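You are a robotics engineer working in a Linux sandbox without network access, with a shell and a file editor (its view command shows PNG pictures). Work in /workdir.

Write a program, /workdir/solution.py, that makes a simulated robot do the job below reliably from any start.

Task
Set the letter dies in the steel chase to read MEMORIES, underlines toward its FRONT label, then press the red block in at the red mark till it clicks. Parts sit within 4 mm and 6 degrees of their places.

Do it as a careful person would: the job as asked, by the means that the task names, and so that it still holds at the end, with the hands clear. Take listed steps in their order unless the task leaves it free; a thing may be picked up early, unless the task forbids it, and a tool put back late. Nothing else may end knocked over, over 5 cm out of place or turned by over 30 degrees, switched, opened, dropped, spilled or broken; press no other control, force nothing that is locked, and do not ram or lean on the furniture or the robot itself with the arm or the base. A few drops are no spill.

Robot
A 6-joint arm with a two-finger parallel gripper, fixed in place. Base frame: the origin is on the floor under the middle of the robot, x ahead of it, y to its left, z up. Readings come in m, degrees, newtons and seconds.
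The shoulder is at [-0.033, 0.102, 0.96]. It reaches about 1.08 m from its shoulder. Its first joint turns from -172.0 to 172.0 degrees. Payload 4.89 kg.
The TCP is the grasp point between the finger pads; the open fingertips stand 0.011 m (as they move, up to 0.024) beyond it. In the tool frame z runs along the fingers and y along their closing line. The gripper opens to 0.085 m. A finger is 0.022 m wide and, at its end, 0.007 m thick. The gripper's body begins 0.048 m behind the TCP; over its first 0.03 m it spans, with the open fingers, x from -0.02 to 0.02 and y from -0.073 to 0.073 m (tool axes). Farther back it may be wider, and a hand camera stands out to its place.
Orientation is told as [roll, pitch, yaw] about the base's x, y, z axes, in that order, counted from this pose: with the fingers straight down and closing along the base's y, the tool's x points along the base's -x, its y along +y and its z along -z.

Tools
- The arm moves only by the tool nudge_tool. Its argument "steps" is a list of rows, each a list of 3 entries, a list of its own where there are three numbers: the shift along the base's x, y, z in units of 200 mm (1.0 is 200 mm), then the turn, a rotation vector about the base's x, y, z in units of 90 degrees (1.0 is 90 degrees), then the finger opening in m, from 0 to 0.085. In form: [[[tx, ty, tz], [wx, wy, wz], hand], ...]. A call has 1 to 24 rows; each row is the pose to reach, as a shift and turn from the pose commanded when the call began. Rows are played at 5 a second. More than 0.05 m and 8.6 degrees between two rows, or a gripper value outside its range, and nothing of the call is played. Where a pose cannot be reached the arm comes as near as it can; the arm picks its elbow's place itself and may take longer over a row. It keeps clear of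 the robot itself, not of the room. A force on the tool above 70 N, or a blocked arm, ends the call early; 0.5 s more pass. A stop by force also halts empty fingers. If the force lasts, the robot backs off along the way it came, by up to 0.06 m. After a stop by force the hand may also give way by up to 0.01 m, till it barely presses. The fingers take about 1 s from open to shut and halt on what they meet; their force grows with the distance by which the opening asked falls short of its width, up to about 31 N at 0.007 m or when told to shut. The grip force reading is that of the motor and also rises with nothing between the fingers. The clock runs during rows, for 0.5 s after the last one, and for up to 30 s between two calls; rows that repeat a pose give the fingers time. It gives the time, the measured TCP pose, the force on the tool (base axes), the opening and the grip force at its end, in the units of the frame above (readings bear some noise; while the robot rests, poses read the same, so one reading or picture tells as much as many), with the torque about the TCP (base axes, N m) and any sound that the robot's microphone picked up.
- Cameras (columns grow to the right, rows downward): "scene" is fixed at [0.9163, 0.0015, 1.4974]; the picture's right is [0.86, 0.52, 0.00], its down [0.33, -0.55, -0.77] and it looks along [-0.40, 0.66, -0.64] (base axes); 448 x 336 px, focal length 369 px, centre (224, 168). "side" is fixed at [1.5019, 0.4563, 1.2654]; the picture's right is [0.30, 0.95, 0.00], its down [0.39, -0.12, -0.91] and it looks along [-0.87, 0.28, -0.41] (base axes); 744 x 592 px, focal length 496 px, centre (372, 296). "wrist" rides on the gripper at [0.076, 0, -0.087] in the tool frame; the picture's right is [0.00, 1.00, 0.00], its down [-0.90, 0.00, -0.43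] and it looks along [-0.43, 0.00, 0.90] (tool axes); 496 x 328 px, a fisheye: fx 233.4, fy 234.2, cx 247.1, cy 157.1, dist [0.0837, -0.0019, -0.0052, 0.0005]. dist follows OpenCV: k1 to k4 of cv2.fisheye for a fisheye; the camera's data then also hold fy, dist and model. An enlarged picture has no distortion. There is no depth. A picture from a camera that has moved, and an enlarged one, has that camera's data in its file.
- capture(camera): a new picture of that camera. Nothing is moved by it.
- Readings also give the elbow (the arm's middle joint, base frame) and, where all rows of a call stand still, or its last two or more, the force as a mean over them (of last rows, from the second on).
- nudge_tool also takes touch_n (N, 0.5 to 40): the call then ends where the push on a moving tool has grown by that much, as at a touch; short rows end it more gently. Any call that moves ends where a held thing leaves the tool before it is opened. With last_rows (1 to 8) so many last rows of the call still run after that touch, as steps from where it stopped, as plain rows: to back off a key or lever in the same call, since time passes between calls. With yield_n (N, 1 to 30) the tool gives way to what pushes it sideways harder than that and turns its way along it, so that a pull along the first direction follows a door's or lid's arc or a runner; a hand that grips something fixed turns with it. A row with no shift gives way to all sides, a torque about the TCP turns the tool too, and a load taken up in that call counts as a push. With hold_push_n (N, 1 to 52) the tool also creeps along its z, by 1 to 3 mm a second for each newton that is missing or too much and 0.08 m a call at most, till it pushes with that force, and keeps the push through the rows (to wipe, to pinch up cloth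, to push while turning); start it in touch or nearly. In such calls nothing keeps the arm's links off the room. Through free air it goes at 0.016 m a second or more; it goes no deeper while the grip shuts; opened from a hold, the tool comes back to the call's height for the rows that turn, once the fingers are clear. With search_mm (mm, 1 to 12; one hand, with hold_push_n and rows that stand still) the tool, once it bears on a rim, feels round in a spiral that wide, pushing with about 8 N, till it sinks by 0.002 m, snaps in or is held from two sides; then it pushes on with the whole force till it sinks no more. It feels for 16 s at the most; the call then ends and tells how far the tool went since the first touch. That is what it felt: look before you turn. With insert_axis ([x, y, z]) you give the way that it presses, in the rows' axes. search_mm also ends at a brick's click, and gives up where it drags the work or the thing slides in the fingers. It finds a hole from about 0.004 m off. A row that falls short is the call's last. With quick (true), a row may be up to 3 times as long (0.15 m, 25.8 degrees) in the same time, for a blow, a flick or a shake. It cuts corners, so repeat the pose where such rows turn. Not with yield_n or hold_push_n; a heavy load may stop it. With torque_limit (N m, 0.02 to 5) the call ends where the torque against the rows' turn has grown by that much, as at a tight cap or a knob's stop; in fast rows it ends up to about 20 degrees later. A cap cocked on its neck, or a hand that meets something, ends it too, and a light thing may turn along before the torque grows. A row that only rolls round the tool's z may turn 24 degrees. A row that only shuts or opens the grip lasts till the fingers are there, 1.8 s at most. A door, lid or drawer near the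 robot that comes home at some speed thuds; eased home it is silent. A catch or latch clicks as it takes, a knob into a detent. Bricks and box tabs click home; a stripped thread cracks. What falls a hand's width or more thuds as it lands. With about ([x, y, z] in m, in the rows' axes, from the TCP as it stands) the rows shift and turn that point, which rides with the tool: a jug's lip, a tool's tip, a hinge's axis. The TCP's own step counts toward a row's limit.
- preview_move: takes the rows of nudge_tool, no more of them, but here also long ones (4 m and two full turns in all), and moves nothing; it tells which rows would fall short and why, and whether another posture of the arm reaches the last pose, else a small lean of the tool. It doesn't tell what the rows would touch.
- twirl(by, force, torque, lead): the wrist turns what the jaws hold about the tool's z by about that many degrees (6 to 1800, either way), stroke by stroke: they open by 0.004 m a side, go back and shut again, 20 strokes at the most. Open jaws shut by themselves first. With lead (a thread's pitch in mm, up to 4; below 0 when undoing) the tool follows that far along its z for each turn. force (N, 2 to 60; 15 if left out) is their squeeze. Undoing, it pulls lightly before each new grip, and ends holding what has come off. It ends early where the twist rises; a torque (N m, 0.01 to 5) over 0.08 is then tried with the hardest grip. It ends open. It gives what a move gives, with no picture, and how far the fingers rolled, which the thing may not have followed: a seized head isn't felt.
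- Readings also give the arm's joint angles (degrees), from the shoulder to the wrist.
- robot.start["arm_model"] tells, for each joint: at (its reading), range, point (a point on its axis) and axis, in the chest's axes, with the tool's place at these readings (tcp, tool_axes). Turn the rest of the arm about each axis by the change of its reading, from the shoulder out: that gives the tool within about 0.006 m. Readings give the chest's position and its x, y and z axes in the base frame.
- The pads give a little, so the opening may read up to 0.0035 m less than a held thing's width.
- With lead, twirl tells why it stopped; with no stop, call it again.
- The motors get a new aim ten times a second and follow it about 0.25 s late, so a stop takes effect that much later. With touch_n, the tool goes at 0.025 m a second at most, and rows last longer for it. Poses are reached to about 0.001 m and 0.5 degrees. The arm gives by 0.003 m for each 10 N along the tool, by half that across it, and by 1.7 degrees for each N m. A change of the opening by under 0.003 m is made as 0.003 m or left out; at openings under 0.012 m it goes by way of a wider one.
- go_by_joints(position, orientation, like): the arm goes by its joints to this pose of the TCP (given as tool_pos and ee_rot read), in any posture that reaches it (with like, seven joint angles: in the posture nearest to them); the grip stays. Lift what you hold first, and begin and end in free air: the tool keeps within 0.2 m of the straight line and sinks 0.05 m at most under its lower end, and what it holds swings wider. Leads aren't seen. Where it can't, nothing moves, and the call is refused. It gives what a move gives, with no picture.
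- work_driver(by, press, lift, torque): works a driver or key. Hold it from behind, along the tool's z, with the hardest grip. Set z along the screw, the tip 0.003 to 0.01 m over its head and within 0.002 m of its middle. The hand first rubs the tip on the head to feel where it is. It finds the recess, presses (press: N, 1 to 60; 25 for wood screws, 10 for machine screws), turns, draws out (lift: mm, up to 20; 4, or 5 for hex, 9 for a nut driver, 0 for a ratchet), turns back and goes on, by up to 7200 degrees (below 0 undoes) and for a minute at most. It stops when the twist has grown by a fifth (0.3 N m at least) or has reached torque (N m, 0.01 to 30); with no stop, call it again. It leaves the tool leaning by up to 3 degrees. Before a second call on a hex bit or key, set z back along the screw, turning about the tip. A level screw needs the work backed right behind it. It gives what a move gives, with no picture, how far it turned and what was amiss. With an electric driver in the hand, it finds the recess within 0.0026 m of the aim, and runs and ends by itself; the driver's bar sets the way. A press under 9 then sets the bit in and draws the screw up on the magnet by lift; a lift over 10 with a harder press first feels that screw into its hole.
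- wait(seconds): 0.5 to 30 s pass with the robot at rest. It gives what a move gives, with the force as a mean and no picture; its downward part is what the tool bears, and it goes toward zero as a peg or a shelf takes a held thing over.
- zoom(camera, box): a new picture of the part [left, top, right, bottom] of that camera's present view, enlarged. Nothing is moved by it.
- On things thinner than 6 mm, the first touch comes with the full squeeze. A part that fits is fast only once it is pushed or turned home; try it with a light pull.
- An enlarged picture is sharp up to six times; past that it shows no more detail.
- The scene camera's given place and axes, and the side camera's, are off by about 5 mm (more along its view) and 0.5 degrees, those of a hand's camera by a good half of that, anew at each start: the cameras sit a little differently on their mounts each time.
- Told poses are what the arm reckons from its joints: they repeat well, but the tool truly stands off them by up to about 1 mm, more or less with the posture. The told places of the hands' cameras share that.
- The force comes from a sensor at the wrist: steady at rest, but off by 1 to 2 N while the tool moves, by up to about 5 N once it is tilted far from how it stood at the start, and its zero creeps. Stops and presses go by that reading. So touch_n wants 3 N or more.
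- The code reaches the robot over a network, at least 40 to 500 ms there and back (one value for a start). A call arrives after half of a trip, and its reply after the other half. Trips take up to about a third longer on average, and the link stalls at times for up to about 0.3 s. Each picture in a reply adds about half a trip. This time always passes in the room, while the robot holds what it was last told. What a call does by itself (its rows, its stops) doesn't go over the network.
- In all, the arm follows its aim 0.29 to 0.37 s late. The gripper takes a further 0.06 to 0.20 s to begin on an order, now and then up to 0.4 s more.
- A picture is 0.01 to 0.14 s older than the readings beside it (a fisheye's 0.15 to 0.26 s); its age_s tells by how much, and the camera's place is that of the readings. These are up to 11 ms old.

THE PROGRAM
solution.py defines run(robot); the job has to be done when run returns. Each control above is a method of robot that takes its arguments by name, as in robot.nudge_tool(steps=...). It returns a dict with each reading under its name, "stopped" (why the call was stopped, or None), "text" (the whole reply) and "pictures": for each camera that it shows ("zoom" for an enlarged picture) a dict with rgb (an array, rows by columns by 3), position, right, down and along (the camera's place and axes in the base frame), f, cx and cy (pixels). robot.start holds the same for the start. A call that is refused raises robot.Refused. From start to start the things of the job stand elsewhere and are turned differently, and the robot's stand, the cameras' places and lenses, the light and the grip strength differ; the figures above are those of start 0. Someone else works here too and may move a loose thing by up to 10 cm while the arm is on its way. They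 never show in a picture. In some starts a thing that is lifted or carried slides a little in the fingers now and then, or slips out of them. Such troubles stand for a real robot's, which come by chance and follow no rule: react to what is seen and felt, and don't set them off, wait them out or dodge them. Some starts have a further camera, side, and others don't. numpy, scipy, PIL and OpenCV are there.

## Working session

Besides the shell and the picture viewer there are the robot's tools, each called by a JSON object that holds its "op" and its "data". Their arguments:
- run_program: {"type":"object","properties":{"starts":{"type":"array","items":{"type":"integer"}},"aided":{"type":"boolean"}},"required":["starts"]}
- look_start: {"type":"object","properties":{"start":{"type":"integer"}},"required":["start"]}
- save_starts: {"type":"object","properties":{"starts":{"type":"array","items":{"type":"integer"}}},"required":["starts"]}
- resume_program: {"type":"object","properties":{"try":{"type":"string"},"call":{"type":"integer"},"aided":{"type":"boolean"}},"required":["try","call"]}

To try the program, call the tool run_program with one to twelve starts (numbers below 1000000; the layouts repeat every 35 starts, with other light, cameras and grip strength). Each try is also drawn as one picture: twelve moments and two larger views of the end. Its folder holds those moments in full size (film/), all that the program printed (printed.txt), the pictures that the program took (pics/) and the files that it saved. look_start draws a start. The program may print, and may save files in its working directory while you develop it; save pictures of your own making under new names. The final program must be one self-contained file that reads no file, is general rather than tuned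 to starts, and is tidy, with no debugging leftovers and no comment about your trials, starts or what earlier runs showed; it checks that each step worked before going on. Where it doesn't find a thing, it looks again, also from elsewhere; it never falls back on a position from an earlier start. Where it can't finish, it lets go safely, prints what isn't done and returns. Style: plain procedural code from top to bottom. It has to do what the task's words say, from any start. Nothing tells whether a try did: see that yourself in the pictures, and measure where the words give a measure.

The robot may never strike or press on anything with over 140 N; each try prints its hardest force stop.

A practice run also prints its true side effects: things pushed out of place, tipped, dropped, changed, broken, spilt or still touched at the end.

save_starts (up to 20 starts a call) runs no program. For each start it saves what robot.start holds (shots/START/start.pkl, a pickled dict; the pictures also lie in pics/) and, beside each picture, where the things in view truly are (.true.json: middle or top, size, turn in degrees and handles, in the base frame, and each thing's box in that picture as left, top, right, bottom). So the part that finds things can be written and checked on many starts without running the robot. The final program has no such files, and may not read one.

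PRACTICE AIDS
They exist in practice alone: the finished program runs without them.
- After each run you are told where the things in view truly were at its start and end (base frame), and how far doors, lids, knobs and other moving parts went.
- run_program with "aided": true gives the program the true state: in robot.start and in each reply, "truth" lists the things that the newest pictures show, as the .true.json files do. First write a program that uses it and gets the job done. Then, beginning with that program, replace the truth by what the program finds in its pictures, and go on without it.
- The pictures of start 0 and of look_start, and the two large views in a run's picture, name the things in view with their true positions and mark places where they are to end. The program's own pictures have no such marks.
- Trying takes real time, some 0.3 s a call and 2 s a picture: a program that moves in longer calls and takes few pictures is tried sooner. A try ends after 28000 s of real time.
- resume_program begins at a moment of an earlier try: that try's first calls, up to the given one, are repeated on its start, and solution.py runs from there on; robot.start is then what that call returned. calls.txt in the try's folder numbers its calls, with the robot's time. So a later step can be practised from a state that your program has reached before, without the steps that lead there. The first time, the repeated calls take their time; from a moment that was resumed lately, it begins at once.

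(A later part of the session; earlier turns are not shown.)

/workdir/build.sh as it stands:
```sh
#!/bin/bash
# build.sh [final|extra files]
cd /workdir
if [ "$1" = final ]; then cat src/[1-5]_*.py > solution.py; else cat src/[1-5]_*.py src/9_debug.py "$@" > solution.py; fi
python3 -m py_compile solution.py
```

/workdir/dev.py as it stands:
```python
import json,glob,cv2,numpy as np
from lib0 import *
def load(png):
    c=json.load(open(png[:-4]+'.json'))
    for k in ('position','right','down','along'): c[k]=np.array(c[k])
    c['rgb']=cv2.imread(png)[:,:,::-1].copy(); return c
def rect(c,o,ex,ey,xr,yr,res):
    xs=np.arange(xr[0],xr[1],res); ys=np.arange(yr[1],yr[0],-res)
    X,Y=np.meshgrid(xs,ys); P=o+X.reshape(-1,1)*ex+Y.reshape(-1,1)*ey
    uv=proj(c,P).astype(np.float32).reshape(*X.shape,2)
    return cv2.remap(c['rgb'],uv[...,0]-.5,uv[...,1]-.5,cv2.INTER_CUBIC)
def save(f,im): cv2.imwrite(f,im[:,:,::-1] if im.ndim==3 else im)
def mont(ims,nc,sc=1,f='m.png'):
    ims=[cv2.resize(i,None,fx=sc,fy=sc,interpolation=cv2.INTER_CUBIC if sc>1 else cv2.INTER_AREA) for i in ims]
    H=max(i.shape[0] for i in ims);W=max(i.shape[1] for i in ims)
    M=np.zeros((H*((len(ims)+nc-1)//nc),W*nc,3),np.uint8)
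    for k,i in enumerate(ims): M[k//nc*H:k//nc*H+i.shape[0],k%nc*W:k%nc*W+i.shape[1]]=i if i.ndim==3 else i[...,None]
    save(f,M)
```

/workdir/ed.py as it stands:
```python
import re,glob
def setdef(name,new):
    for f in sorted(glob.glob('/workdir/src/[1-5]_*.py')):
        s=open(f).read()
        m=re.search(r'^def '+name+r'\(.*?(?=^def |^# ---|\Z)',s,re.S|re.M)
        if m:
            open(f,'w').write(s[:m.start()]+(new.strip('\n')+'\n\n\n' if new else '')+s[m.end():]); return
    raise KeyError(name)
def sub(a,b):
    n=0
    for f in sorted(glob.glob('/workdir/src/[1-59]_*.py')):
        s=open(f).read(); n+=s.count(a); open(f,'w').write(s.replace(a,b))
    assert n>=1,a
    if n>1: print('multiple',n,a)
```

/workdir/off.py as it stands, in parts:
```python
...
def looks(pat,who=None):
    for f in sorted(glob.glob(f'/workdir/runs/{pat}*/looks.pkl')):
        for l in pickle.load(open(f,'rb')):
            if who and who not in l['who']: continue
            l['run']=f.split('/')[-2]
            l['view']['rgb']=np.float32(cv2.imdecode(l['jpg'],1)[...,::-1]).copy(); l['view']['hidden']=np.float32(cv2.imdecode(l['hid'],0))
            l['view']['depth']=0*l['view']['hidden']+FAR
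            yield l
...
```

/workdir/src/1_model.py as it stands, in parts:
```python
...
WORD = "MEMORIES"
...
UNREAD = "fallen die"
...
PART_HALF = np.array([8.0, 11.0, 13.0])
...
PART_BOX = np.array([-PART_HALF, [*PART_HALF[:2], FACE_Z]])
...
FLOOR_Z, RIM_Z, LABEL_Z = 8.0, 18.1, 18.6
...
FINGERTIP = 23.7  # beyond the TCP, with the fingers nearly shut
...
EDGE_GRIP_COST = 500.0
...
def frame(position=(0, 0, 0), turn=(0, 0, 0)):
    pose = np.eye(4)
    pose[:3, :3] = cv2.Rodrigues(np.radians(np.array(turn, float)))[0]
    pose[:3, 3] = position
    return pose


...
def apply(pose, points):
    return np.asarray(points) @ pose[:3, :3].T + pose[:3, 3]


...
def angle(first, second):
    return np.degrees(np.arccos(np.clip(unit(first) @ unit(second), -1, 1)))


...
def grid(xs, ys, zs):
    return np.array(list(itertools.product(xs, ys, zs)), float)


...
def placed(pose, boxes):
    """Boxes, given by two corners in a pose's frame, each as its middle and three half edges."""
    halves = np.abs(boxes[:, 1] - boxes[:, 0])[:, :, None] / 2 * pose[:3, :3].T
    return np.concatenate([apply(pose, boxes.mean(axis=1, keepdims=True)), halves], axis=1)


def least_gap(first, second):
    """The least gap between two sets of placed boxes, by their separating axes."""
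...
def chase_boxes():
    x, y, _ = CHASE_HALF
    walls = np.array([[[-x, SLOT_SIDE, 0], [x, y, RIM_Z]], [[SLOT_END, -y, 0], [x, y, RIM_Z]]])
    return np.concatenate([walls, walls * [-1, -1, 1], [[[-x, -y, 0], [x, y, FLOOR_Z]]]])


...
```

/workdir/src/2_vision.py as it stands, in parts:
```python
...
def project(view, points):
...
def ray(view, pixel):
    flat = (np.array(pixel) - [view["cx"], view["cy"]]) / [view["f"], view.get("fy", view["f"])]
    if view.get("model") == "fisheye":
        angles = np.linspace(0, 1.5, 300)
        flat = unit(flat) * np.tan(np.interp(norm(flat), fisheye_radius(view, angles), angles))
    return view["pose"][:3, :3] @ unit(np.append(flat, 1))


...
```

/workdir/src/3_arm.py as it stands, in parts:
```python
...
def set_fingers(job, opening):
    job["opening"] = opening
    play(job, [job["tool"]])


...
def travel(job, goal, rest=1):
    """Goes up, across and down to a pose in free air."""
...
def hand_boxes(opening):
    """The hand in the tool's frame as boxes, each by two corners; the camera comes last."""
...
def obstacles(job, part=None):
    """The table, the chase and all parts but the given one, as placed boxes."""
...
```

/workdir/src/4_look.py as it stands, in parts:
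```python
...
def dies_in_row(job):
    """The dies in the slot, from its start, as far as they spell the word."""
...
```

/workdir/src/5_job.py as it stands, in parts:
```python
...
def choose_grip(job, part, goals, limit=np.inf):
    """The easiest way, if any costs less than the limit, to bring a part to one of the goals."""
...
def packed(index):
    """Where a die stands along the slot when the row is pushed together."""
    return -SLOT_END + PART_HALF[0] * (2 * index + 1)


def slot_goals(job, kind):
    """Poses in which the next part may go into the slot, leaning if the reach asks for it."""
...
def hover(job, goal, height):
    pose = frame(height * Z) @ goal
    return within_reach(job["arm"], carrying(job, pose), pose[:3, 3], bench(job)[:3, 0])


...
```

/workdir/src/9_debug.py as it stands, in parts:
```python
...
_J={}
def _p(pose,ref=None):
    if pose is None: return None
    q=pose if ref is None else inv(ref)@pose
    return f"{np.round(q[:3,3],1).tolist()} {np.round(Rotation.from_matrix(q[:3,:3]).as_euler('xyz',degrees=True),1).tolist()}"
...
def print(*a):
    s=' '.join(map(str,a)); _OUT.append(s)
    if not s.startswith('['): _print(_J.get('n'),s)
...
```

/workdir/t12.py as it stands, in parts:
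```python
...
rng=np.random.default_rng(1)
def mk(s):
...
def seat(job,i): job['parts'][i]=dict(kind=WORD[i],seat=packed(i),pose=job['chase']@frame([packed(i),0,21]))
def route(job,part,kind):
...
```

```bash
cd /workdir && python3 - <<'E'
from ed import *
setdef('plan_for_slot','''
def plan_for_slot(job, part):
    """Only a part that stands upright and is gripped by its faces goes into the slot."""
    upright = angle(part["pose"][:3, 2], Z) < 20
    return upright and choose_grip(job, part, slot_goals(job, part["kind"]), EDGE_GRIP_COST)
''')
E
cat > t13.py <<'E'
exec(open('t12.py').read().split("if __name__")[0])
from collections import Counter
def rest(job,pose,way,boxes):
    for k in range(400):
        q=frame(0.25*way)@pose
        if least_gap(boxes,placed(q,PART_BOX[None]))<=1e-6: break
        pose=q
    return pose
for mode in('tilt','inslot','rim','wall','die'):
    c=Counter(); T=0
    for it in range(24):
        s=int(rng.integers(35)); job=mk(s); n=int(rng.integers(1,8)); ch=job['chase']
        for i in range(n): seat(job,i)
        part=job['parts'][n]; part['kind']=UNREAD
        Q=frame(turn=Rotation.create_group('O').as_rotvec(degrees=True)[rng.integers(24)])
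        B=np.concatenate([placed(ch,chase_boxes()),np.delete(obstacles(job,part),1,0)])
        if mode in('tilt','inslot'):
            p=frame(turn=(mode=='tilt')*rng.uniform(20,70)*X)@Q; p[:3,3]=[packed(n-1)+8+PART_HALF@np.abs(p[0,:3])+rng.uniform(.8,5),rng.uniform(-3,3)*(mode=='tilt'),70]
            p=rest(job,ch@p,-Z,B)
        elif mode=='rim':
            sg=rng.choice([-1,1]); p=frame(turn=rng.uniform(0,360)*Z)@Q; p[:3,3]=[packed(n-1)-rng.uniform(0,10),sg*30,RIM_Z+1+PART_HALF@np.abs(p[2,:3])]
            p=frame(-Z)@rest(job,ch@p,-sg*ch[:3,1],B)
        else:
            sg=rng.choice([-1,1]); p=frame(turn=rng.uniform(0,360)*Z)@Q; h=1+PART_HALF@np.abs(p[2,:3])
            if mode=='wall': p[:3,3]=apply(ch,[rng.uniform(-70,70),sg*52,h])
            else: p[:3,3]=job['parts'][n+1]['pose'][:3,3]+sg*ch[:3,1]*34; p[2,3]=760+h
            p=frame(-Z)@rest(job,p,-sg*ch[:3,1],B)
        part['pose']=p; t=time.time(); r=route(job,part,WORD[n]); T=max(T,time.time()-t)
        c[r.split('W')[0].split('n')[0]]+=1
        if 'O' in r: print(mode,s,r,_p(p,ch))
    print(mode,dict(c),round(T))
E
python3 t13.py
```

```text
tilt 33 NONE [54.2, 0.3, 21.0] [-90.0, -61.4, 90.0]
tilt 3 NONE [-42.1, 1.7, 21.5] [-90.0, -43.1, -90.0]
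tilt 26 NONE [-42.9, -0.6, 22.2] [90.0, -42.7, 90.0]
tilt 31 NONE [-31.3, -0.1, 27.2] [147.5, 0.0, 0.0]
tilt 14 NONE [-48.2, 0.8, 25.0] [-47.0, 0.0, 0.0]
tilt 18 NONE [37.6, 2.0, 21.8] [-90.0, -40.4, -90.0]
tilt 20 NONE [5.1, 1.9, 21.8] [90.0, -32.3, -90.0]
tilt 17 NONE [-42.7, 1.8, 21.8] [90.0, -30.6, -90.0]
tilt 12 NONE [-25.9, 2.3, 23.2] [0.0, -27.2, -90.0]
tilt 8 NONE [37.4, 0.8, 24.5] [-90.0, 34.1, -90.0]
tilt 12 NONE [47.6, 1.0, 25.8] [-139.5, 0.0, 180.0]
tilt 14 NONE [6.2, 1.0, 27.8] [180.0, -61.3, 90.0]
tilt 6 NONE [7.2, -0.7, 21.5] [-90.0, -25.3, 90.0]
tilt {'tt': 4, 'NONE': 13, 't': 1, 'et': 4, 'ttt': 1, 'ett': 1} 3
inslot {'tt': 18, 'et': 3, 't': 2, 'ttt': 1} 2
rim {'tt': 15, 'ttt': 3, 't': 5, 'ett': 1} 2
wall {'tt': 14, 't': 1, '': 6, 'et': 3} 2
die {'': 5, 'tt': 10, 't': 8, 'et': 1} 1
```

```bash
cd /workdir && python3 - <<'E'
from ed import *
setdef('bite','''
def bite(grip):
    """The share that the pads cover of what they close on; the worse side counts most."""
    points = (np.indices((11, 11, 11)).reshape(3, -1).T / 5 - 1) * PART_HALF
    x, y, z = apply(inv(grip), points).T
    covered = (np.abs(x) < 11.2) & (z < FINGERTIP - 1.5)
    shares = [covered[side * y > (side * y).max() - 1].mean() for side in (1, -1)]
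    return 0.8 * min(shares) + 0.2 * max(shares)
''')
E
sed -i "s/for mode in(.*/for mode in('tilt','tilt'):/" t13.py; python3 t13.py
cat > h_slip.py <<'E'
_ins=insert
def insert(job,goal):
    rng=_J.setdefault('rng',np.random.default_rng(int(job['chase'][0,3]*1000)))
    n=len(dies_in_row(job)); todo=_J.setdefault('todo',set(rng.permutation(7)[:3]+1)|{8})
    if n in todo:
        todo.discard(n)
        g=frame(job['chase'][:3,:3]@[rng.uniform(-2,3),rng.uniform(-8,8),0])@goal
        travel(job,hover(job,g,rng.uniform(25,42))); job['held']=None; set_fingers(job,job['width']+6); set_fingers(job,0)
        raise RuntimeError('HARNESS DROP')
    _ins(job,goal)
E
./build.sh h_slip.py
```

```text
tilt 33 NONE [54.2, 0.3, 21.0] [-90.0, -61.4, 90.0]
tilt 14 NONE [-48.2, 0.8, 25.0] [-47.0, 0.0, 0.0]
tilt {'tt': 4, 'NONE': 2, 'et': 10, 'ett': 4, 't': 1, 'e': 2, 'ttt': 1} 3
tilt {'ttt': 3, 'e': 3, 'et': 8, 'ett': 9, 'tt': 1} 4
```

{"op": "run_program", "data": {"starts": [0,14,2,13], "aided": true}}

```text
start 0: the program ran to its end; ended at 1336 s after 533 calls; force stops 0; side effects: none; picture: runs/012_start0/film.png
truly, at the start (base frame, m): steel chase middle [0.673, 0.569, 0.769], turned -37.0 degrees; letter die middle [0.707, 0.433, 0.773], turned 34.0 degrees; letter die middle [0.746, 0.469, 0.773], turned -48.0 degrees; letter die middle [0.48, 0.497, 0.773], turned -54.0 degrees; letter die middle [0.644, 0.424, 0.773], turned 130.0 degrees; letter die middle [0.601, 0.492, 0.773], turned -63.0 degrees; letter die middle [0.742, 0.386, 0.773], turned -119.0 degrees; letter die middle [0.511, 0.527, 0.773], turned 142.0 degrees; letter die middle [0.53, 0.69, 0.773], turned -19.0 degrees; locking block middle [0.829, 0.437, 0.773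], turned -40.0 degrees
truly, at the end (base frame, m): steel chase middle [0.673, 0.569, 0.769], turned -37.0 degrees; letter die middle [0.62, 0.608, 0.781], turned -37.0 degrees; letter die middle [0.634, 0.599, 0.781], turned -37.0 degrees; letter die middle [0.646, 0.588, 0.781], turned -37.0 degrees; letter die middle [0.659, 0.579, 0.781], turned -37.0 degrees; letter die middle [0.672, 0.569, 0.781], turned -37.0 degrees; letter die middle [0.684, 0.56, 0.781], turned -37.0 degrees; letter die middle [0.714, 0.536, 0.781], turned -127.0 degrees; letter die middle [0.53, 0.69, 0.773], turned -19.0 degrees; locking block middle [0.829, 0.437, 0.773], turned -40.0 degrees; card tag middle [0.913, 0.753, 0.761], turned -45.0 degrees; card tag middle [0.97, 0.705, 0.761], turned -40.0 degrees; card tag middle [0.861, 0.808, 0.761], turned -39.0 degrees; tulle piece middle [0.782, 0.894, 0.763], its own corners [[0.71, 0.897, 0.76], [0.795, 0.83, 0.76], [0.851, 0.89, 0.76], [0.767, 0.957, 0.76]], 100% lying open; window frame middle [0.499, 0.859, 0.761], turned -46.0 degrees; large tulle bow middle [1.095, 0.428, 0.956], its own corners [[1.131, 0.382, 0.947], [1.085, 0.435, 0.978], [1.071, 0.444, 0.924], [1.06, 0.468, 0.932]], 33% lying open
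truly, parts that move: large tulle bow knot turns from 0 (shut) to 188 (open) degrees: 0 at the start, 0 to 0 on the way, 0 at the end; album cover turns from 0 (shut) to 255 (open) degrees: 24.8 at the start, 24.8 to 24.8 on the way, 24.8 at the end; striped album page turns from 0 (shut) to 255 (open) degrees: 9.3 at the start, 9.3 to 9.3 on the way, 9.3 at the end; flowered album page turns from 0 (shut) to 255 (open) degrees: 9.6 at the start, 9.6 to 9.6 on the way, 9.6 at the end; dotted album page turns from 0 (shut) to 255 (open) degrees: 2.8 at the start, 2.8 to 2.8 on the way, 2.8 at the end
42 Looking again, as the fingers missed the E.
62 Looking again, as HARNESS DROP.
127 Looking again, as HARNESS DROP.
245 Looking again, as HARNESS DROP.
268 Looking again, as the fingers met something beside the fallen die.
292 Looking again, as the fingers met something beside the fallen die.
316 Looking again, as the fingers met something beside the fallen die.
340 Looking again, as the fingers met something beside the fallen die.
364 Looking again, as the fingers met something beside the fallen die.
388 Looking again, as the fingers met something beside the fallen die.
412 Looking again, as the fingers met something beside the fallen die.
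436 Looking again, as the fingers met something beside the fallen die.
460 Looking again, as the fingers met something beside the fallen die.
484 Looking again, as the fingers met something beside the fallen die.
508 Looking again, as the fingers met something beside the fallen die.
532 Looking again, as the fingers met something beside the fallen die.
533 Not done: 6 of 8 dies are set, and they aren't locked.

start 14: the program ran to its end; ended at 1235 s after 537 calls; force stops 0; side effects: none; picture: runs/012_start14/film.png
truly, at the start (base frame, m): steel chase middle [0.786, 0.649, 0.769], turned -48.0 degrees; letter die middle [0.771, 0.439, 0.773], turned -47.0 degrees; letter die middle [0.743, 0.584, 0.773], turned -103.0 degrees; letter die middle [0.658, 0.605, 0.773], turned -46.0 degrees; letter die middle [0.692, 0.652, 0.773], turned 79.0 degrees; letter die middle [0.561, 0.612, 0.773], turned 115.0 degrees; letter die middle [0.651, 0.48, 0.773], turned -135.0 degrees; letter die middle [0.628, 0.541, 0.773], turned 56.0 degrees; letter die middle [0.579, 0.663, 0.773], turned 4.0 degrees; locking block middle [0.726, 0.487, 0.768], turned 71.0 degrees
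truly, at the end (base frame, m): steel chase middle [0.786, 0.649, 0.769], turned -48.0 degrees; letter die middle [0.764, 0.673, 0.781], turned -48.0 degrees; letter die middle [0.753, 0.685, 0.781], turned -48.0 degrees; letter die middle [0.743, 0.697, 0.781], turned -48.0 degrees; letter die middle [0.775, 0.662, 0.781], turned -48.0 degrees; letter die middle [0.785, 0.65, 0.781], turned -48.0 degrees; letter die middle [0.796, 0.638, 0.781], turned -48.0 degrees; letter die middle [0.614, 0.512, 0.768], turned 74.0 degrees; letter die middle [0.579, 0.663, 0.773], turned 4.0 degrees; locking block middle [0.726, 0.487, 0.768], turned 71.0 degrees; window frame middle [0.62, 0.967, 0.761], turned -53.0 degrees
truly, parts that move: album cover turns from 0 (shut) to 255 (open) degrees: 24.8 at the start, 24.8 to 24.8 on the way, 24.8 at the end; striped album page turns from 0 (shut) to 255 (open) degrees: 9.3 at the start, 9.3 to 9.3 on the way, 9.3 at the end; flowered album page turns from 0 (shut) to 255 (open) degrees: 9.6 at the start, 9.6 to 9.6 on the way, 9.6 at the end
122    TEXT 122 stopped in row 5: the held thing left the tool; the commanded pose is now the measured one
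122 Looking again, as a part has slipped out of the fingers.
138 Looking again, as the fingers missed the O.
184 Looking again, as HARNESS DROP.
206 Looking again, as the fingers met something beside the fallen die.
228 Looking again, as the fingers met something beside the fallen die.
250 Looking again, as the fingers met something beside the fallen die.
272 Looking again, as the fingers met something beside the fallen die.
294 Looking again, as the fingers met something beside the fallen die.
316 Looking again, as the fingers met something beside the fallen die.
338 Looking again, as the fingers met something beside the fallen die.
360 Looking again, as the fingers met something beside the fallen die.
382 Looking again, as the fingers met something beside the fallen die.
404 Looking again, as the fingers met something beside the fallen die.
426 Looking again, as the fingers met something beside the fallen die.
451    TEXT 451 stopped in row 6: the held thing left the tool; the commanded pose is now the measured one
451 Looking again, as a part has slipped out of the fingers.
536    TEXT 536 stopped in row 4: the held thing left the tool; the commanded pose is now the measured one
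536 Looking again, as a part has slipped out of the fingers.
537 Not done: 6 of 8 dies are set, and they aren't locked.

start 2: the program ran to its end; ended at 1104 s after 527 calls; force stops 0; side effects: none; picture: runs/012_start2/film.png
truly, at the start (base frame, m): steel chase middle [0.761, 0.459, 0.769], turned -29.0 degrees; letter die middle [0.872, 0.302, 0.773], turned 32.0 degrees; letter die middle [0.653, 0.427, 0.773], turned 46.0 degrees; letter die middle [0.591, 0.522, 0.773], turned -67.0 degrees; letter die middle [0.598, 0.43, 0.773], turned 29.0 degrees; letter die middle [0.577, 0.468, 0.773], turned -59.0 degrees; letter die middle [0.762, 0.234, 0.773], turned -154.0 degrees; letter die middle [0.573, 0.364, 0.773], turned 131.0 degrees; letter die middle [0.638, 0.596, 0.773], turned -1.0 degrees; locking block middle [0.823, 0.277, 0.773], turned -53.0 degrees
truly, at the end (base frame, m): steel chase middle [0.761, 0.459, 0.769], turned -29.0 degrees; letter die middle [0.732, 0.475, 0.781], turned -29.0 degrees; letter die middle [0.788, 0.444, 0.781], turned -29.0 degrees; letter die middle [0.704, 0.49, 0.781], turned -29.0 degrees; letter die middle [0.746, 0.467, 0.781], turned -29.0 degrees; letter die middle [0.76, 0.46, 0.781], turned -29.0 degrees; letter die middle [0.774, 0.451, 0.781], turned -29.0 degrees; letter die middle [0.718, 0.483, 0.781], turned -29.0 degrees; letter die middle [0.802, 0.436, 0.781], turned -29.0 degrees; locking block middle [0.817, 0.427, 0.781], turned -29.0 degrees; card tag middle [0.966, 0.654, 0.761], turned -50.0 degrees; card tag middle [1.019, 0.601, 0.761], turned -45.0 degrees; card tag middle [0.919, 0.714, 0.761], turned -44.0 degrees; tulle piece middle [0.848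, 0.806, 0.763], its own corners [[0.777, 0.815, 0.76], [0.855, 0.741, 0.76], [0.917, 0.796, 0.76], [0.839, 0.87, 0.76]], 100% lying open; large tulle bow middle [1.119, 0.314, 0.956], its own corners [[1.151, 0.265, 0.947], [1.11, 0.322, 0.978], [1.097, 0.333, 0.924], [1.088, 0.357, 0.932]], 33% lying open; window frame middle [0.564, 0.796, 0.761], turned -51.0 degrees
truly, parts that move: album cover turns from 0 (shut) to 255 (open) degrees: 24.8 at the start, 24.8 to 24.8 on the way, 24.8 at the end; dotted album page turns from 0 (shut) to 255 (open) degrees: 2.8 at the start, 2.8 to 2.8 on the way, 2.8 at the end
48 Looking again, as HARNESS DROP.
103    TEXT 103 stopped in row 5: the held thing left the tool; the commanded pose is now the measured one
103 Looking again, as a part has slipped out of the fingers.
193 Looking again, as HARNESS DROP.
221 Looking again, as the fingers missed the fallen die.
249 Looking again, as the fingers missed the fallen die.
307 Looking again, as the O doesn't go into the slot.
410 Looking again, as the E doesn't go into the slot.
474 Looking again, as HARNESS DROP.
520    TEXT 520 heard: snap
527 Done: the chase reads MEMORIES and the red block has clicked in.

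start 13: the program ran to its end; ended at 908 s after 387 calls; force stops 0; side effects: none; picture: runs/012_start13/film.png
truly, at the start (base frame, m): steel chase middle [0.764, 0.566, 0.769], turned -27.0 degrees; letter die middle [0.715, 0.425, 0.773], turned 79.0 degrees; letter die middle [0.681, 0.682, 0.773], turned 9.0 degrees; letter die middle [0.519, 0.623, 0.773], turned -4.0 degrees; letter die middle [0.75, 0.458, 0.773], turned 53.0 degrees; letter die middle [0.587, 0.626, 0.773], turned 160.0 degrees; letter die middle [0.748, 0.371, 0.773], turned -119.0 degrees; letter die middle [0.56, 0.542, 0.773], turned 162.0 degrees; letter die middle [0.573, 0.676, 0.773], turned -13.0 degrees; locking block middle [0.832, 0.404, 0.768], turned -61.0 degrees
truly, at the end (base frame, m): steel chase middle [0.764, 0.566, 0.769], turned -27.0 degrees; letter die middle [0.706, 0.595, 0.781], turned -27.0 degrees; letter die middle [0.72, 0.588, 0.781], turned -27.0 degrees; letter die middle [0.735, 0.581, 0.781], turned -27.0 degrees; letter die middle [0.749, 0.574, 0.781], turned -27.0 degrees; letter die middle [0.763, 0.566, 0.781], turned -27.0 degrees; letter die middle [0.778, 0.559, 0.781], turned -27.0 degrees; letter die middle [0.792, 0.552, 0.781], turned -27.0 degrees; letter die middle [0.806, 0.544, 0.781], turned -27.0 degrees; locking block middle [0.822, 0.536, 0.781], turned -27.0 degrees; card tag middle [0.971, 0.801, 0.761], turned -45.0 degrees; card tag middle [1.029, 0.752, 0.761], turned -40.0 degrees; card tag middle [0.919, 0.856, 0.761], turned -39.0 degrees; tulle piece middle [0.841, 0.943, 0.763], its own corners [[0.77, 0.946, 0.76], [0.854, 0.879, 0.76], [0.91, 0.938, 0.76], [0.826, 1.006, 0.76]],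 100% lying open; large tulle bow middle [1.151, 0.474, 0.956], its own corners [[1.187, 0.429, 0.947], [1.141, 0.482, 0.978], [1.128, 0.491, 0.924], [1.117, 0.515, 0.932]], 33% lying open; window frame middle [0.558, 0.91, 0.761], turned -46.0 degrees
truly, parts that move: album cover turns from 0 (shut) to 255 (open) degrees: 24.8 at the start, 24.8 to 24.8 on the way, 24.8 at the end; striped album page turns from 0 (shut) to 255 (open) degrees: 9.3 at the start, 9.3 to 9.3 on the way, 9.3 at the end; flowered album page turns from 0 (shut) to 255 (open) degrees: 9.6 at the start, 9.6 to 9.6 on the way, 9.6 at the end; dotted album page turns from 0 (shut) to 255 (open) degrees: 2.8 at the start, 2.8 to 2.8 on the way, 2.8 at the end
48 Looking again, as HARNESS DROP.
87 Looking again, as HARNESS DROP.
205 Looking again, as HARNESS DROP.
261 Looking again, as the fingers missed the red block.
316 Looking again, as HARNESS DROP.
380    TEXT 380 heard: snap
387 Done: the chase reads MEMORIES and the red block has clicked in.
```

```bash
cd /workdir && cat > lg.sh <<'E'
#!/bin/bash
# lg.sh RUN lo hi
awk -v lo=$2 -v hi=$3 '/^\[/{n=substr($1,2)+0} n>=lo&&n<=hi' runs/$1/log.txt | sed 's/ cpu.*//; s/choose_grip/CG/; s/stop=//; s/, /,/g; s/ [0-9.]*s\]/]/; s/\.0\b//g; s/touch_n/t/' | cut -c1-${4:-200}
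E
chmod +x lg.sh; ./lg.sh 012_start0 245 292; echo; ./lg.sh 012_start14 184 206; echo; ./lg.sh 012_start14 426 451; echo;  ./lg.sh 012_start2 193 310 | grep -v "survey\|check_row\|search_solid red"
```

```text
[252] search_solid red block n=3 0 [-41.2,7.4,19] [-88.3,-27.5,94.9]
[252] search_solid fallen die n=3 554 [54.7,-2.2,18.3] [-70.2,82.3,-71.5]
[252] check_row [('I','[15.1,-0.2,21] [0,0,0.4]'),('fallen die','[54.7,-2.2,18.3] [-70.2,82.3,-71.5]')] row 6
[256] survey [('fallen die',[715,534],-108),('S',[529,691],-20),('red block',[833,438],0)]
[266] search_solid fallen die n=5 470 [53.1,-1.8,19.5] [-97.7,42.8,-94.1]
[266] inspect_solid fallen die [52.6,-1.7,20.3] [-92.7,50.5,-92]
[266] CG fallen die [713.8,535.8,780.7] [-92.7,50.5,-128.7] -> grip [-20.1,-16.8,0] [90,0,-50] w26 o38 goal [-0,-80,8] [98.4,90,0]
[268] play {'t': 5} True tool [53.9,-1.7,49.9] [-1.9,0.7,-90] F [0.2,-1.6,1.8]
Looking again,as the fingers met something beside the fallen die.
[276] search_solid red block n=3 0 [-22.2,4,15] [162.7,0.3,87.4]
[276] search_solid fallen die n=3 555 [54.2,-2.3,18] [-67.2,81.7,-69]
[276] check_row [('I','[14.6,-0.1,21] [0,0,0.5]'),('fallen die','[54.2,-2.3,18] [-67.2,81.7,-69]')] row 6
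[280] survey [('fallen die',[715,534],-106),('S',[529,691],-20),('red block',[833,438],0)]
[290] search_solid fallen die n=5 472 [53.2,-1.5,18.4] [-92.1,47.7,-91.2]
[290] inspect_solid fallen die [52.4,-1.5,20.1] [-91.4,50.4,-91.3]
[290] CG fallen die [713.8,535.9,780.4] [-91.4,50.4,-127.9] -> grip [-20.1,-16.8,0] [90,0,-50] w26 o38 goal [-0,-80,8] [98.4,90,0]
[292] play {'t': 5} True tool [53.3,-1.5,51.1] [-0.8,0.3,-90.1] F [-1,-1.8,1]
Looking again,as the fingers met something beside the fallen die.

[191] search_solid red block n=3 0 [-32.6,-0.5,15] [57.7,-48.1,-89.9]
[191] search_solid fallen die n=3 483 [13.6,1.4,23.7] [-51,1.7,0]
[191] check_row [('O','[-16.3,-0.4,21] [0,0,-0.1]'),('fallen die','[13.6,1.4,23.7] [-51,1.7,0]')] row 4
[194] survey [('fallen die',[796,639],-48),('I',[651,479],-135),('E',[627,540],56),('red block',[726,485],0),('S',[578,663],4)]
[204] search_solid fallen die n=5 385 [12.8,1.5,24.4] [-53.1,6.3,0.1]
[204] inspect_solid fallen die [12.8,1.4,24.6] [50.2,-1,179.7]
[204] CG fallen die [795.3,639.6,785.6] [50.2,-1,131.5] -> grip [0,21.2,12.5] [0,-70,-90] w16 o22 goal [-0,-120,11] [90,0,3.2]
[206] play {'t': 5} True tool [13.7,-2.2,52.4] [1.1,-19.7,89.2] F [0.4,-0.3,0.8]
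Looking again,as the fingers met something beside the fallen die.

[426] play {'t': 5} True tool [13.1,-1.1,52.6] [0.7,-16.4,90] F [0.3,0,0.3]
Looking again,as the fingers met something beside the fallen die.
[433] search_solid red block n=3 0 [-55.8,6.5,18.4] [108.8,-15.3,96.8]
[433] search_solid fallen die n=3 472 [12.9,1.6,25] [-50.9,1.8,0.9]
[433] check_row [('O','[-16.9,0.3,21] [0,0,0.5]'),('fallen die','[12.9,1.6,25] [-50.9,1.8,0.9]')] row 4
[436] survey [('fallen die',[795,640],-47),('E',[627,540],56),('I',[651,479],-134),('red block',[726,485],0),('S',[578,663],4)]
[446] search_solid fallen die n=5 425 [13,1.8,24.8] [49.8,-2.5,-178.8]
[446] inspect_solid fallen die [13,1.5,24.4] [-49.8,1,-0.4]
[446] CG fallen die [795.4,639.5,785.4] [-49.8,1,-48.6] -> grip [0,-21.2,12.5] [0,-70,90] w16 o22 goal [0,-120,11] [-90,0,-176.8]
[448] play {'t': 5} False tool [14.3,-1.9,52.5] [1.3,-20.4,89.2] F [0.3,-1.2,4.8]
   TEXT 451 stopped in row 6: the held thing left the tool; the commanded pose is now the measured one
Looking again,as a part has slipped out of the fingers.

[200] search_solid fallen die n=3 298 [-16.1,-0.3,26.2] [-8.3,-55.3,-83.6]
[216] search_solid fallen die n=5 215 [-16.3,0.9,25.7] [25.7,44.6,99.1]
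[216] inspect_solid fallen die [-19.7,-2,24] [-103.3,-12.2,-99.9]
[216] CG fallen die [743,466.2,785.1] [-103.3,-12.2,-128.7] -> grip [6.6,-24.5,2.3] [-147.6,74.5,135.9] w24.47530796931342 o36.47530796931342 goal [-80,-80,11] [-90,-0,178.8]
[219] play {'t': 5} False tool [-11.6,-4,50.2] [-0.1,-0.1,158.6] F [0.2,1.9,3.2]
Looking again,as the fingers missed the fallen die.
[228] search_solid fallen die n=3 345 [-15,1.2,23.3] [58,-7.8,-176]
[244] search_solid fallen die n=5 251 [-15,2,25] [50.6,-8.7,-176.1]
[244] inspect_solid fallen die [-14.1,1.7,24.8] [52.2,0.3,-179.7]
[244] CG fallen die [749.8,466.8,785.8] [52.2,0.3,151.6] -> grip [-0.1,23.6,11.4] [-64.2,-1.6,-0.5] w33.42958669909714 o45.42958669909714 goal [-80,-80,11] [90,-0,13.8]
[247] play {'t': 5} False tool [-14,-4,50.1] [-12.1,-0.2,179.1] F [-0.1,-1,-0.3]
Looking again,as the fingers missed the fallen die.
[256] search_solid fallen die n=3 353 [-15.5,-0.6,23.9] [1.4,60.6,90.6]
[272] search_solid fallen die n=5 255 [-13.4,2.2,24.5] [46.4,-7,-177.7]
[272] inspect_solid fallen die [-12.8,2.3,24.7] [45.5,0.5,-179.8]
[272] CG fallen die [751.2,466.5,785.8] [45.5,0.5,151.4] -> grip [-0.2,15.1,14.9] [45.5,1.3,179.4] w34.34762555399638 o46.34762555399638 goal [-80,-80,17] [45.5,0.5,-179.8]
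[274] play {'t': 5} False tool [-13.5,2.6,46.3] [-0.1,-0,-1.3] F [0,0,0.7]
[278] measure_held [0.3,0.2,-28.9] [45.5,0.5,-178.6]
[279] play {'t': 5} True tool [-79.5,-80,46.3] [-0.1,0.2,-0.8] F [0.6,0.1,0.8] part [-79.3,-79.8,17.4] [45.6,0.3,-179.4]
[284] CG O [662.6,421.7,774.1] [0,0,-29.7] -> grip [4.5,0,24.2] [0,-0,0] w22 o34 goal [-14.6,-0,21] [0,0,-0]
[286] play {'t': 5} False tool [-64.3,-79.5,36.8] [-0.1,0.1,-0.8] F [-0,-0.4,0.4]
[289] measure_held [-4.6,-0.7,-23.8] [-0,0,0]
[290] play {'t': 5} True tool [-10.1,0.5,71.8] [0.2,-0.2,0.2] F [-0,-0.4,0.7] part [-14.6,-0.1,48] [0.2,-0.2,0.2]
[292] measure_held [-4.7,-0.5,-23.8] [-0,0,0]
[293] play {'t': 5} True tool [-9.7,0.4,71.7] [0.1,0.3,-0.3] F [0.2,-0.1,1.2] part [-14.5,0,47.9] [0.1,0.3,-0.3]
[295] measure_held [-4.4,-0.8,-23.8] [0,0,0]
[296] play {'t': 5} True tool [-9.8,1,71.6] [0.1,0.2,-0.3] F [0.4,-0.1,1.1] part [-14.4,0.2,47.8] [0.1,0.2,-0.3]
[298] measure_held [-4.3,-0.5,-23.8] [0,0,0]
[299] play {'t': 5} True tool [-9.9,0.1,71.6] [0.2,0.2,0.2] F [0.2,0.3,0.9] part [-14.3,-0.3,47.8] [0.2,0.2,0.2]
[301] measure_held [-4.7,-0.7,-23.8] [0,0,-0]
[302] play {'t': 5} True tool [-10,1.1,71.7] [-0.1,-0.5,0.2] F [-0.3,-0.4,1.2] part [-14.4,0.3,47.9] [-0.1,-0.5,0.2]
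[304] measure_held [-4.4,-0.6,-23.8] [0,0,-0]
[305] play {'t': 5} False tool [-9.8,-0.3,58] [0.2,-0.2,0.2] F [0.9,-0.3,0.1] part [-14.1,-0.8,34.2] [0.2,-0.2,0.2]
[306] play {'t': 9} True tool [-9.9,-1.7,55.6] [0.1,0.2,-0.3] F [1,0.3,0.6] part [-14.4,-2.2,31.8] [0.1,0.2,-0.3]
Looking again,as the O doesn't go into the slot.
```

```bash
cd /workdir && sed -n '219,222p;247,250p' runs/012_start2/calls.txt | cut -c1-200; python3 - <<'E'
exec(open('off.py').read())
L=[l for l in looks('012_start2') if l['n'] in (195,278,289,244,216,272)]
ims=[]
for l in L:
    v=l['view']; im=np.uint8(255*(v['rgb']/255)**.5); job=l['job']
    if l['n'] in (195,289):
      for b in hand_boxes(job['width'])[:2]:
        P=grid(*b.T); px=project(v,apply(job['tool'],P))
        for i in range(8):
            for j in (1,2,4):
                if not i&j: cv2.line(im,tuple(map(int,px[i])),tuple(map(int,px[i|j])),(0,255,0),1)
    ims.append(im)
mont(ims,3,.9,'m.jpg')
E
```

```text
219 460.3 s nudge_tool
220 462.3 s nudge_tool
221 464.8 s nudge_tool
222 466.0 s nudge_tool
247 527.7 s nudge_tool
248 529.5 s nudge_tool
249 531.9 s nudge_tool
250 533.1 s nudge_tool
```

View /workdir/m.jpg

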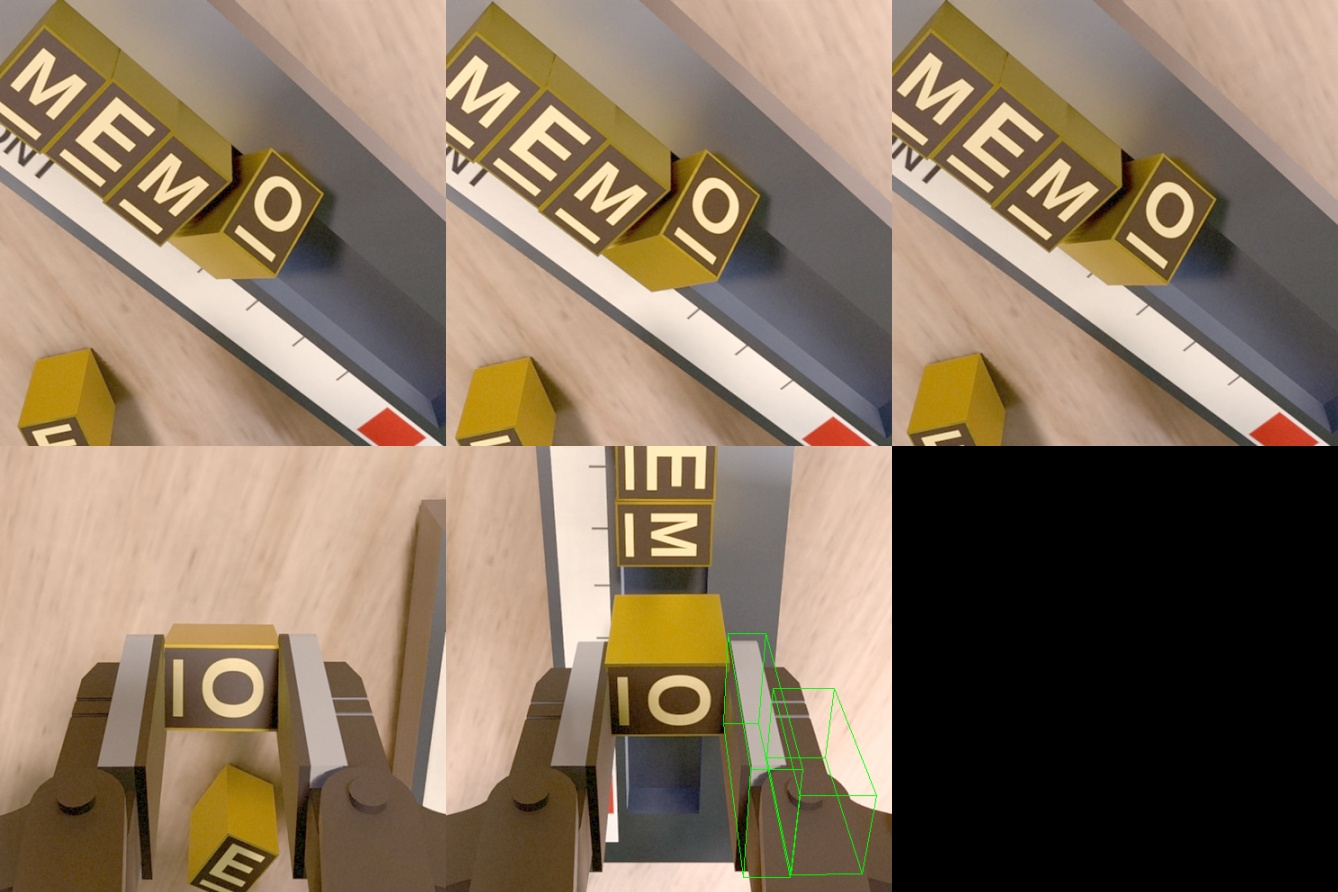

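```bash
cd /workdir && python3 - <<'E'
exec(open('off.py').read())
l=[l for l in looks('012_start2') if l['n']==289][0]; v=l['view']; job=l['job']; T=inv(job['tool']); print(job['width'])
def bp(u,w,x):
    e=apply(T,v['pose'][:3,3]); r=T[:3,:3]@ray(v,[(u-446)/.9,(w-446)/.9]); p=e+r*(x-e[0])/r[0]; return round(abs(p[1])-11,1),round(FINGERTIP-p[2],1)
print([bp(u,w,11) for u,w in((757,641),(579,642),(727,641),(608,642),(785,768),(550,768))])
for x in (5.5,7,9): print(x,[bp(u,w,x) for u,w in((793,668),(550,668),(803,681),(538,681),(812,715),(530,715),(830,775),(515,770))])
print([bp(u,w,13.5) for u,w in((845,800),(860,830),(492,795))])
E
```

```text
22.1
[(np.float64(5.4), np.float64(3.1)), (np.float64(6.7), np.float64(3.4)), (np.float64(-0.3), np.float64(3.1)), (np.float64(1.2), np.float64(3.4)), (np.float64(5.0), np.float64(37.9)), (np.float64(7.0), np.float64(37.8))]
5.5 [(np.float64(12.6), np.float64(4.1)), (np.float64(12.5), np.float64(4.0)), (np.float64(13.7), np.float64(8.4)), (np.float64(14.1), np.float64(8.3)), (np.float64(13.4), np.float64(18.6)), (np.float64(13.8), np.float64(18.5)), (np.float64(13.2), np.float64(33.3)), (np.float64(13.7), np.float64(32.1))]
7 [(np.float64(12.1), np.float64(6.3)), (np.float64(12.1), np.float64(6.2)), (np.float64(13.2), np.float64(10.5)), (np.float64(13.7), np.float64(10.5)), (np.float64(12.8), np.float64(20.5)), (np.float64(13.4), np.float64(20.4)), (np.float64(12.6), np.float64(35.0)), (np.float64(13.3), np.float64(33.8))]
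9 [(np.float64(11.4), np.float64(9.3)), (np.float64(11.5), np.float64(9.2)), (np.float64(12.5), np.float64(13.4)), (np.float64(13.0), np.float64(13.3)), (np.float64(12.1), np.float64(23.1)), (np.float64(12.7), np.float64(23.0)), (np.float64(11.9), np.float64(37.1)), (np.float64(12.7), np.float64(36.0))]
[(np.float64(11.3), np.float64(46.6)), (np.float64(11.9), np.float64(51.7)), (np.float64(13.4), np.float64(45.6))]
```

```bash
cd /workdir && grep -h "choose_grip [A-Z].*w16" runs/012_start14/log.txt runs/012_start13/log.txt| awk 'NR%2==0' | sed 's/.*-> //; s/cpu.*//'; ./lg.sh 012_start13 236 262 | grep -v "survey\|check_row\|search_solid"; ./lg.sh 012_start13 316 400 | grep -v "survey\|check_row"; ./lg.sh 012_start2 385 412 | grep -v "survey\|search_solid"; ./lg.sh 012_start0 25 42
```

```text
grip [0.0, -4.7, 26.2] [0.0, -20.0, 90.0] w16.0 o28.0 goal [-63.1, 0.0, 21.0] [0.0, 0.0, 0.0] 
grip [0.0, -5.4, 28.0] [0.0, -20.0, 90.0] w16.0 o28.0 goal [-35.0, -0.0, 21.0] [0.0, 0.0, -0.0] 
grip [0.0, -5.4, 28.0] [0.0, -20.0, 90.0] w16.0 o28.0 goal [-20.2, 0.0, 21.0] [0.0, 0.0, 0.0] 
grip [0.0, -5.4, 28.0] [0.0, -20.0, 90.0] w16.0 o28.0 goal [-3.9, -0.0, 21.0] [0.0, 0.0, 0.0] 
grip [0.0, -5.4, 28.0] [0.0, -20.0, 90.0] w16.0 o28.0 goal [-3.9, -0.0, 21.0] [0.0, 0.0, 0.0] 
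grip [0.0, -9.6, 26.5] [0.0, -20.0, 90.0] w16.0 o28.0 goal [-4.0, 0.0, 21.0] [0.0, 0.0, -0.0] 
grip [0.0, -5.4, 28.0] [0.0, -20.0, 90.0] w16.0 o28.0 goal [11.9, 0.0, 21.0] [0.0, 0.0, -0.0] 
grip [0.0, -5.4, 28.0] [0.0, -20.0, 90.0] w16.0 o28.0 goal [27.9, 0.0, 21.0] [0.0, 0.0, -0.0] 
grip [0.0, -5.4, 28.0] [0.0, -20.0, 90.0] w16.0 o28.0 goal [44.0, 0.0, 21.0] [0.0, 0.0, -0.0] 
grip [0.0, -4.9, 27.8] [0.0, -10.0, 90.0] w16.0 o28.0 goal [60.0, 0.0, 21.0] [0.0, 0.0, -0.0] 
[237] CG S [691.8,513.8,774.2] [0,0,29.9] -> grip [3.7,0,25.2] [0,-10,0] w22 o34 goal [49.2,-0.1,21.5] [1.5,0,0]
[239] play {'t': 5} False tool [-37.9,-75.9,37.9] [0.1,-9.9,56.9] F [0.2,0.5,0.4]
[242] measure_held [-7.9,0.1,-24] [-0,10,0]
[243] play {'t': 5} False tool [52.5,-0.4,59.5] [1.5,-10,-0.2] F [-0.3,0.6,-0.4] part [48.9,0.3,34.5] [1.5,-0,0.1]
[244] play {'t': 9} True tool [52.7,-1.2,46.4] [1.5,-10,-0.2] F [-0.1,0.5,0.5] part [49.1,-0.5,21.4] [1.5,-0,0.1]
[245] play {'t': 5} True tool [50.5,-1.4,46.5] [1.6,-10.2,-0.3] F [0.9,0.8,-0.5] part [47,-0.6,21.5] [1.6,-0.2,-0]
[256] inspect_solid red block [133.5,-113.4,8] [-146.2,90,0]
[256] CG red block [831.1,403.8,769.2] [-119.1,90,0] -> grip [-16,0,18.7] [0,-30,0] w22 o34 goal [-40,-80,13] [0,0,12.1]
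[259] play {'t': 5} False tool [117.9,-103,24.2] [0.1,60.1,146.4] F [-0.6,1.2,0.5]
Looking again,as the fingers missed the red block.
[323] search_solid red block n=3 527 [65.1,15.4,28.9] [-85.4,-1.3,-167.3]
[323] search_solid fallen die n=3 0 [-15.8,-0.5,16.3] [0,21.5,91.7]
[333] search_solid red block n=5 429 [64.8,16,28.4] [-93,-1.8,-165.4]
[333] inspect_solid red block [65,15.2,29] [90.1,-0.2,-165.8]
[333] CG red block [828.5,549.6,790.1] [90.1,-0.2,167.1] -> grip [1.9,24.5,0] [90,0,165] w26 o38 goal [-40,-80,11] [90,0,-2.9]
[335] play {'t': 5} False tool [62.9,14.5,54.1] [-0,-14.6,14] F [-0.4,0.8,0.6]
[339] measure_held [-4.2,-0,-25.7] [90,-15,180]
[340] play {'t': 5} True tool [-36.9,-80.2,35.2] [0,-14.7,177.3] F [0.7,0,0.8] part [-39.3,-80.1,9.3] [90,-0.3,-2.7]
[349] search_solid red block n=3 510 [-39.6,-81.2,10.5] [88.9,3.3,-2.2]
[349] inspect_solid red block [-39.1,-80.7,11] [-90,-0,177.4]
[349] CG red block [692.1,511.7,772.2] [-90,-0,150.3] -> grip [0,-21,12.1] [0,60,-90] w16 o28 goal [-40,-80,13] [0,0,27.1]
[351] play {'t': 5} False tool [-39.7,-92.1,31.8] [-0.4,-29.8,87.7] F [-0.1,-0.2,0.8]
[355] measure_held [-0.5,0.3,-24.1] [-60,0,90]
[356] play {'t': 5} True tool [-30.4,-98.8,23.8] [-0,60.4,-63.3] F [0.6,-0.6,1.6] part [-39.7,-79.8,12.4] [0.4,0,26.7]
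[366] search_solid red block n=3 480 [-39.9,-79.1,12.3] [-87.8,3.6,26.9]
[366] inspect_solid red block [-40.1,-79.4,13] [-0,0,-153.9]
[366] CG red block [691.8,513.4,774.2] [-0,0,178.9] -> grip [-3.7,0,25.2] [0,-10,180] w22 o34 goal [64.3,-0.1,21.7] [-2,0,180]
[368] play {'t': 5} False tool [-37.3,-77.7,37.6] [-0.1,-9.8,26] F [0.2,0.1,0.5]
[371] measure_held [-8.2,-0.2,-23.7] [0,-10,180]
[372] play {'t': 5} False tool [68,-0.9,60.3] [1.9,-10.2,-0] F [0.2,0.8,0.2] part [64.1,-0.3,35.5] [-1.9,0.2,-179.7]
[373] play {'t': 9} True tool [68.5,-0.8,47.4] [2.2,-9.8,-0.5] F [0.5,0.6,1.5] part [64.4,-0.1,22.6] [-2.2,-0.2,179.8]
[378] play {'t': 6} True tool [70.1,1.1,58.4] [8.2,0.1,0.1] F [-0.1,0.5,1.1]
[379] play {'hold_push_n': 15,'insert_axis': [0,0,-1]} False tool [70.3,1.2,58.1] [8.6,0,0.1] F [-0.2,-0.2,14.5]
   TEXT 380 heard: snap
[380] play {'hold_push_n': 28,'insert_axis': [0,0,-1]} False tool [70.5,1.4,57.1] [8.7,-0,0.2] F [-3.6,-5.3,28.3]
[387] search_solid red block n=3 400 [65.4,-0.5,23.1] [95.6,3.9,3.3]
[387] search_solid fallen die n=3 0 [10.9,3.2,15] [-52,22.8,-93.6]
Done: the chase reads MEMORIES and the red block has clicked in.
[387] measure_held [-6.5,-0.5,-24.2] [-0,0,-0]
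[388] play {'t': 5} False tool [40.5,-0,58.8] [-0.2,-0,-0.1] F [-0.1,-0,-0.3] part [34,-0.6,34.6] [-0.2,0,-0.1]
[389] play {'t': 9} True tool [39.2,0.4,48.5] [0.3,0.1,-0.1] F [-0.2,0.2,0.8] part [32.7,0,24.3] [0.3,0.1,-0.1]
[391] measure_held [-6.9,-0.8,-24.2] [-0,0,0]
[392] play {'t': 5} False tool [40.6,0.8,58.5] [0.3,0.1,-0.1] F [-0.5,-1,0.7] part [33.7,0.1,34.3] [0.3,0.1,-0.1]
[393] play {'t': 9} True tool [40.5,0.8,48.6] [-0.1,0,-0.1] F [0.3,0.1,0.7] part [33.6,-0,24.4] [-0.1,0,-0.1]
[395] measure_held [-6.8,-0.8,-24.2] [-0,0,-0]
[396] play {'t': 5} False tool [39.6,1.2,59.2] [0.3,0.1,0.5] F [0.3,-1.1,1.4] part [32.8,0.5,35] [0.3,0.1,0.5]
[397] play {'t': 9} True tool [40,0.6,48.5] [-0.2,-0,-0.1] F [-0,0.2,0.6] part [33.2,-0.3,24.3] [-0.2,0,-0.1]
[399] measure_held [-7,-0.8,-24.2] [-0,0,-0]
[400] play {'t': 5} False tool [39.7,-0.4,58.6] [0.3,0.1,-0.1] F [0.5,0.4,-0.2] part [32.7,-1.1,34.4] [0.3,0.1,-0.1]
[401] play {'t': 9} True tool [40.9,0.5,48.4] [0,-0.3,-0.1] F [0.2,0.5,0.9] part [34.1,-0.3,24.2] [0,-0.3,-0.1]
[403] measure_held [-6.9,-1.1,-24.2] [-0,0,-0]
[404] play {'t': 5} False tool [40.2,1.7,59.3] [0,0.1,0.4] F [0.2,-0.6,1.3] part [33.3,0.5,35.1] [-0,0.1,0.4]
[405] play {'t': 9} True tool [40.2,1.4,59] [-0.3,-0.1,0] F [0.1,-3,1.3] part [33.4,0.1,34.8] [-0.3,-0.1,0]
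[407] measure_held [-7,-1.2,-24.2] [-0,0,-0]
[408] play {'t': 5} False tool [40.9,0.2,58.7] [-0.1,-0.1,-0] F [0.1,0.4,0.4] part [34,-1,34.5] [-0.1,-0.1,-0]
[409] play {'t': 9} True tool [39.6,0.3,48.5] [0.1,-0.1,-0] F [0.1,1.1,1.9] part [32.6,-0.9,24.3] [0.1,-0.1,-0]
Looking again,as the E doesn't go into the slot.
[25] play {'t': 5} False tool [109.5,-83.7,37.4] [-0.1,-0.1,70] F [-0.5,0.3,0.4]
[28] measure_held [-4.2,-0.2,-24.5] [0,0,-0]
[29] play {'t': 5} False tool [-59.6,0.2,59.3] [0.3,0.2,0.1] F [0.1,-0.9,-0.9] part [-63.8,0.2,34.7] [0.3,0.2,0.1]
[30] play {'t': 9} True tool [-58.6,-0,45.5] [-0.4,-0.1,0.1] F [0.9,-1.1,-0.1] part [-62.8,-0.4,20.9] [-0.4,-0.1,0.1]
[31] play {'t': 5} True tool [-61.1,0.3,45.6] [-0.4,-0.2,0.1] F [1.9,-0.3,-0.1] part [-65.2,-0.1,21] [-0.4,-0.2,0.1]
[36] check_row [('M','[-65.1,-0.4,21] [0,0,0.2]')] row 1
[36] CG E [746.2,469.2,773.3] [0,0,-47.4] -> grip [4.5,0,24.2] [0,-0,0] w22 o34 goal [-46.9,0,21] [0,0,0]
[38] CG E [746,469,773.3] [0,0,-47.5] -> grip [4.5,0,24.2] [0,-0,0] w22 o34 goal [-46.9,0,21] [0,0,0]
[40] play {'t': 5} False tool [122.7,-36.9,37.3] [0.2,-0,-10.4] F [0.2,-1.1,0.3]
Looking again,as the fingers missed the E.
```

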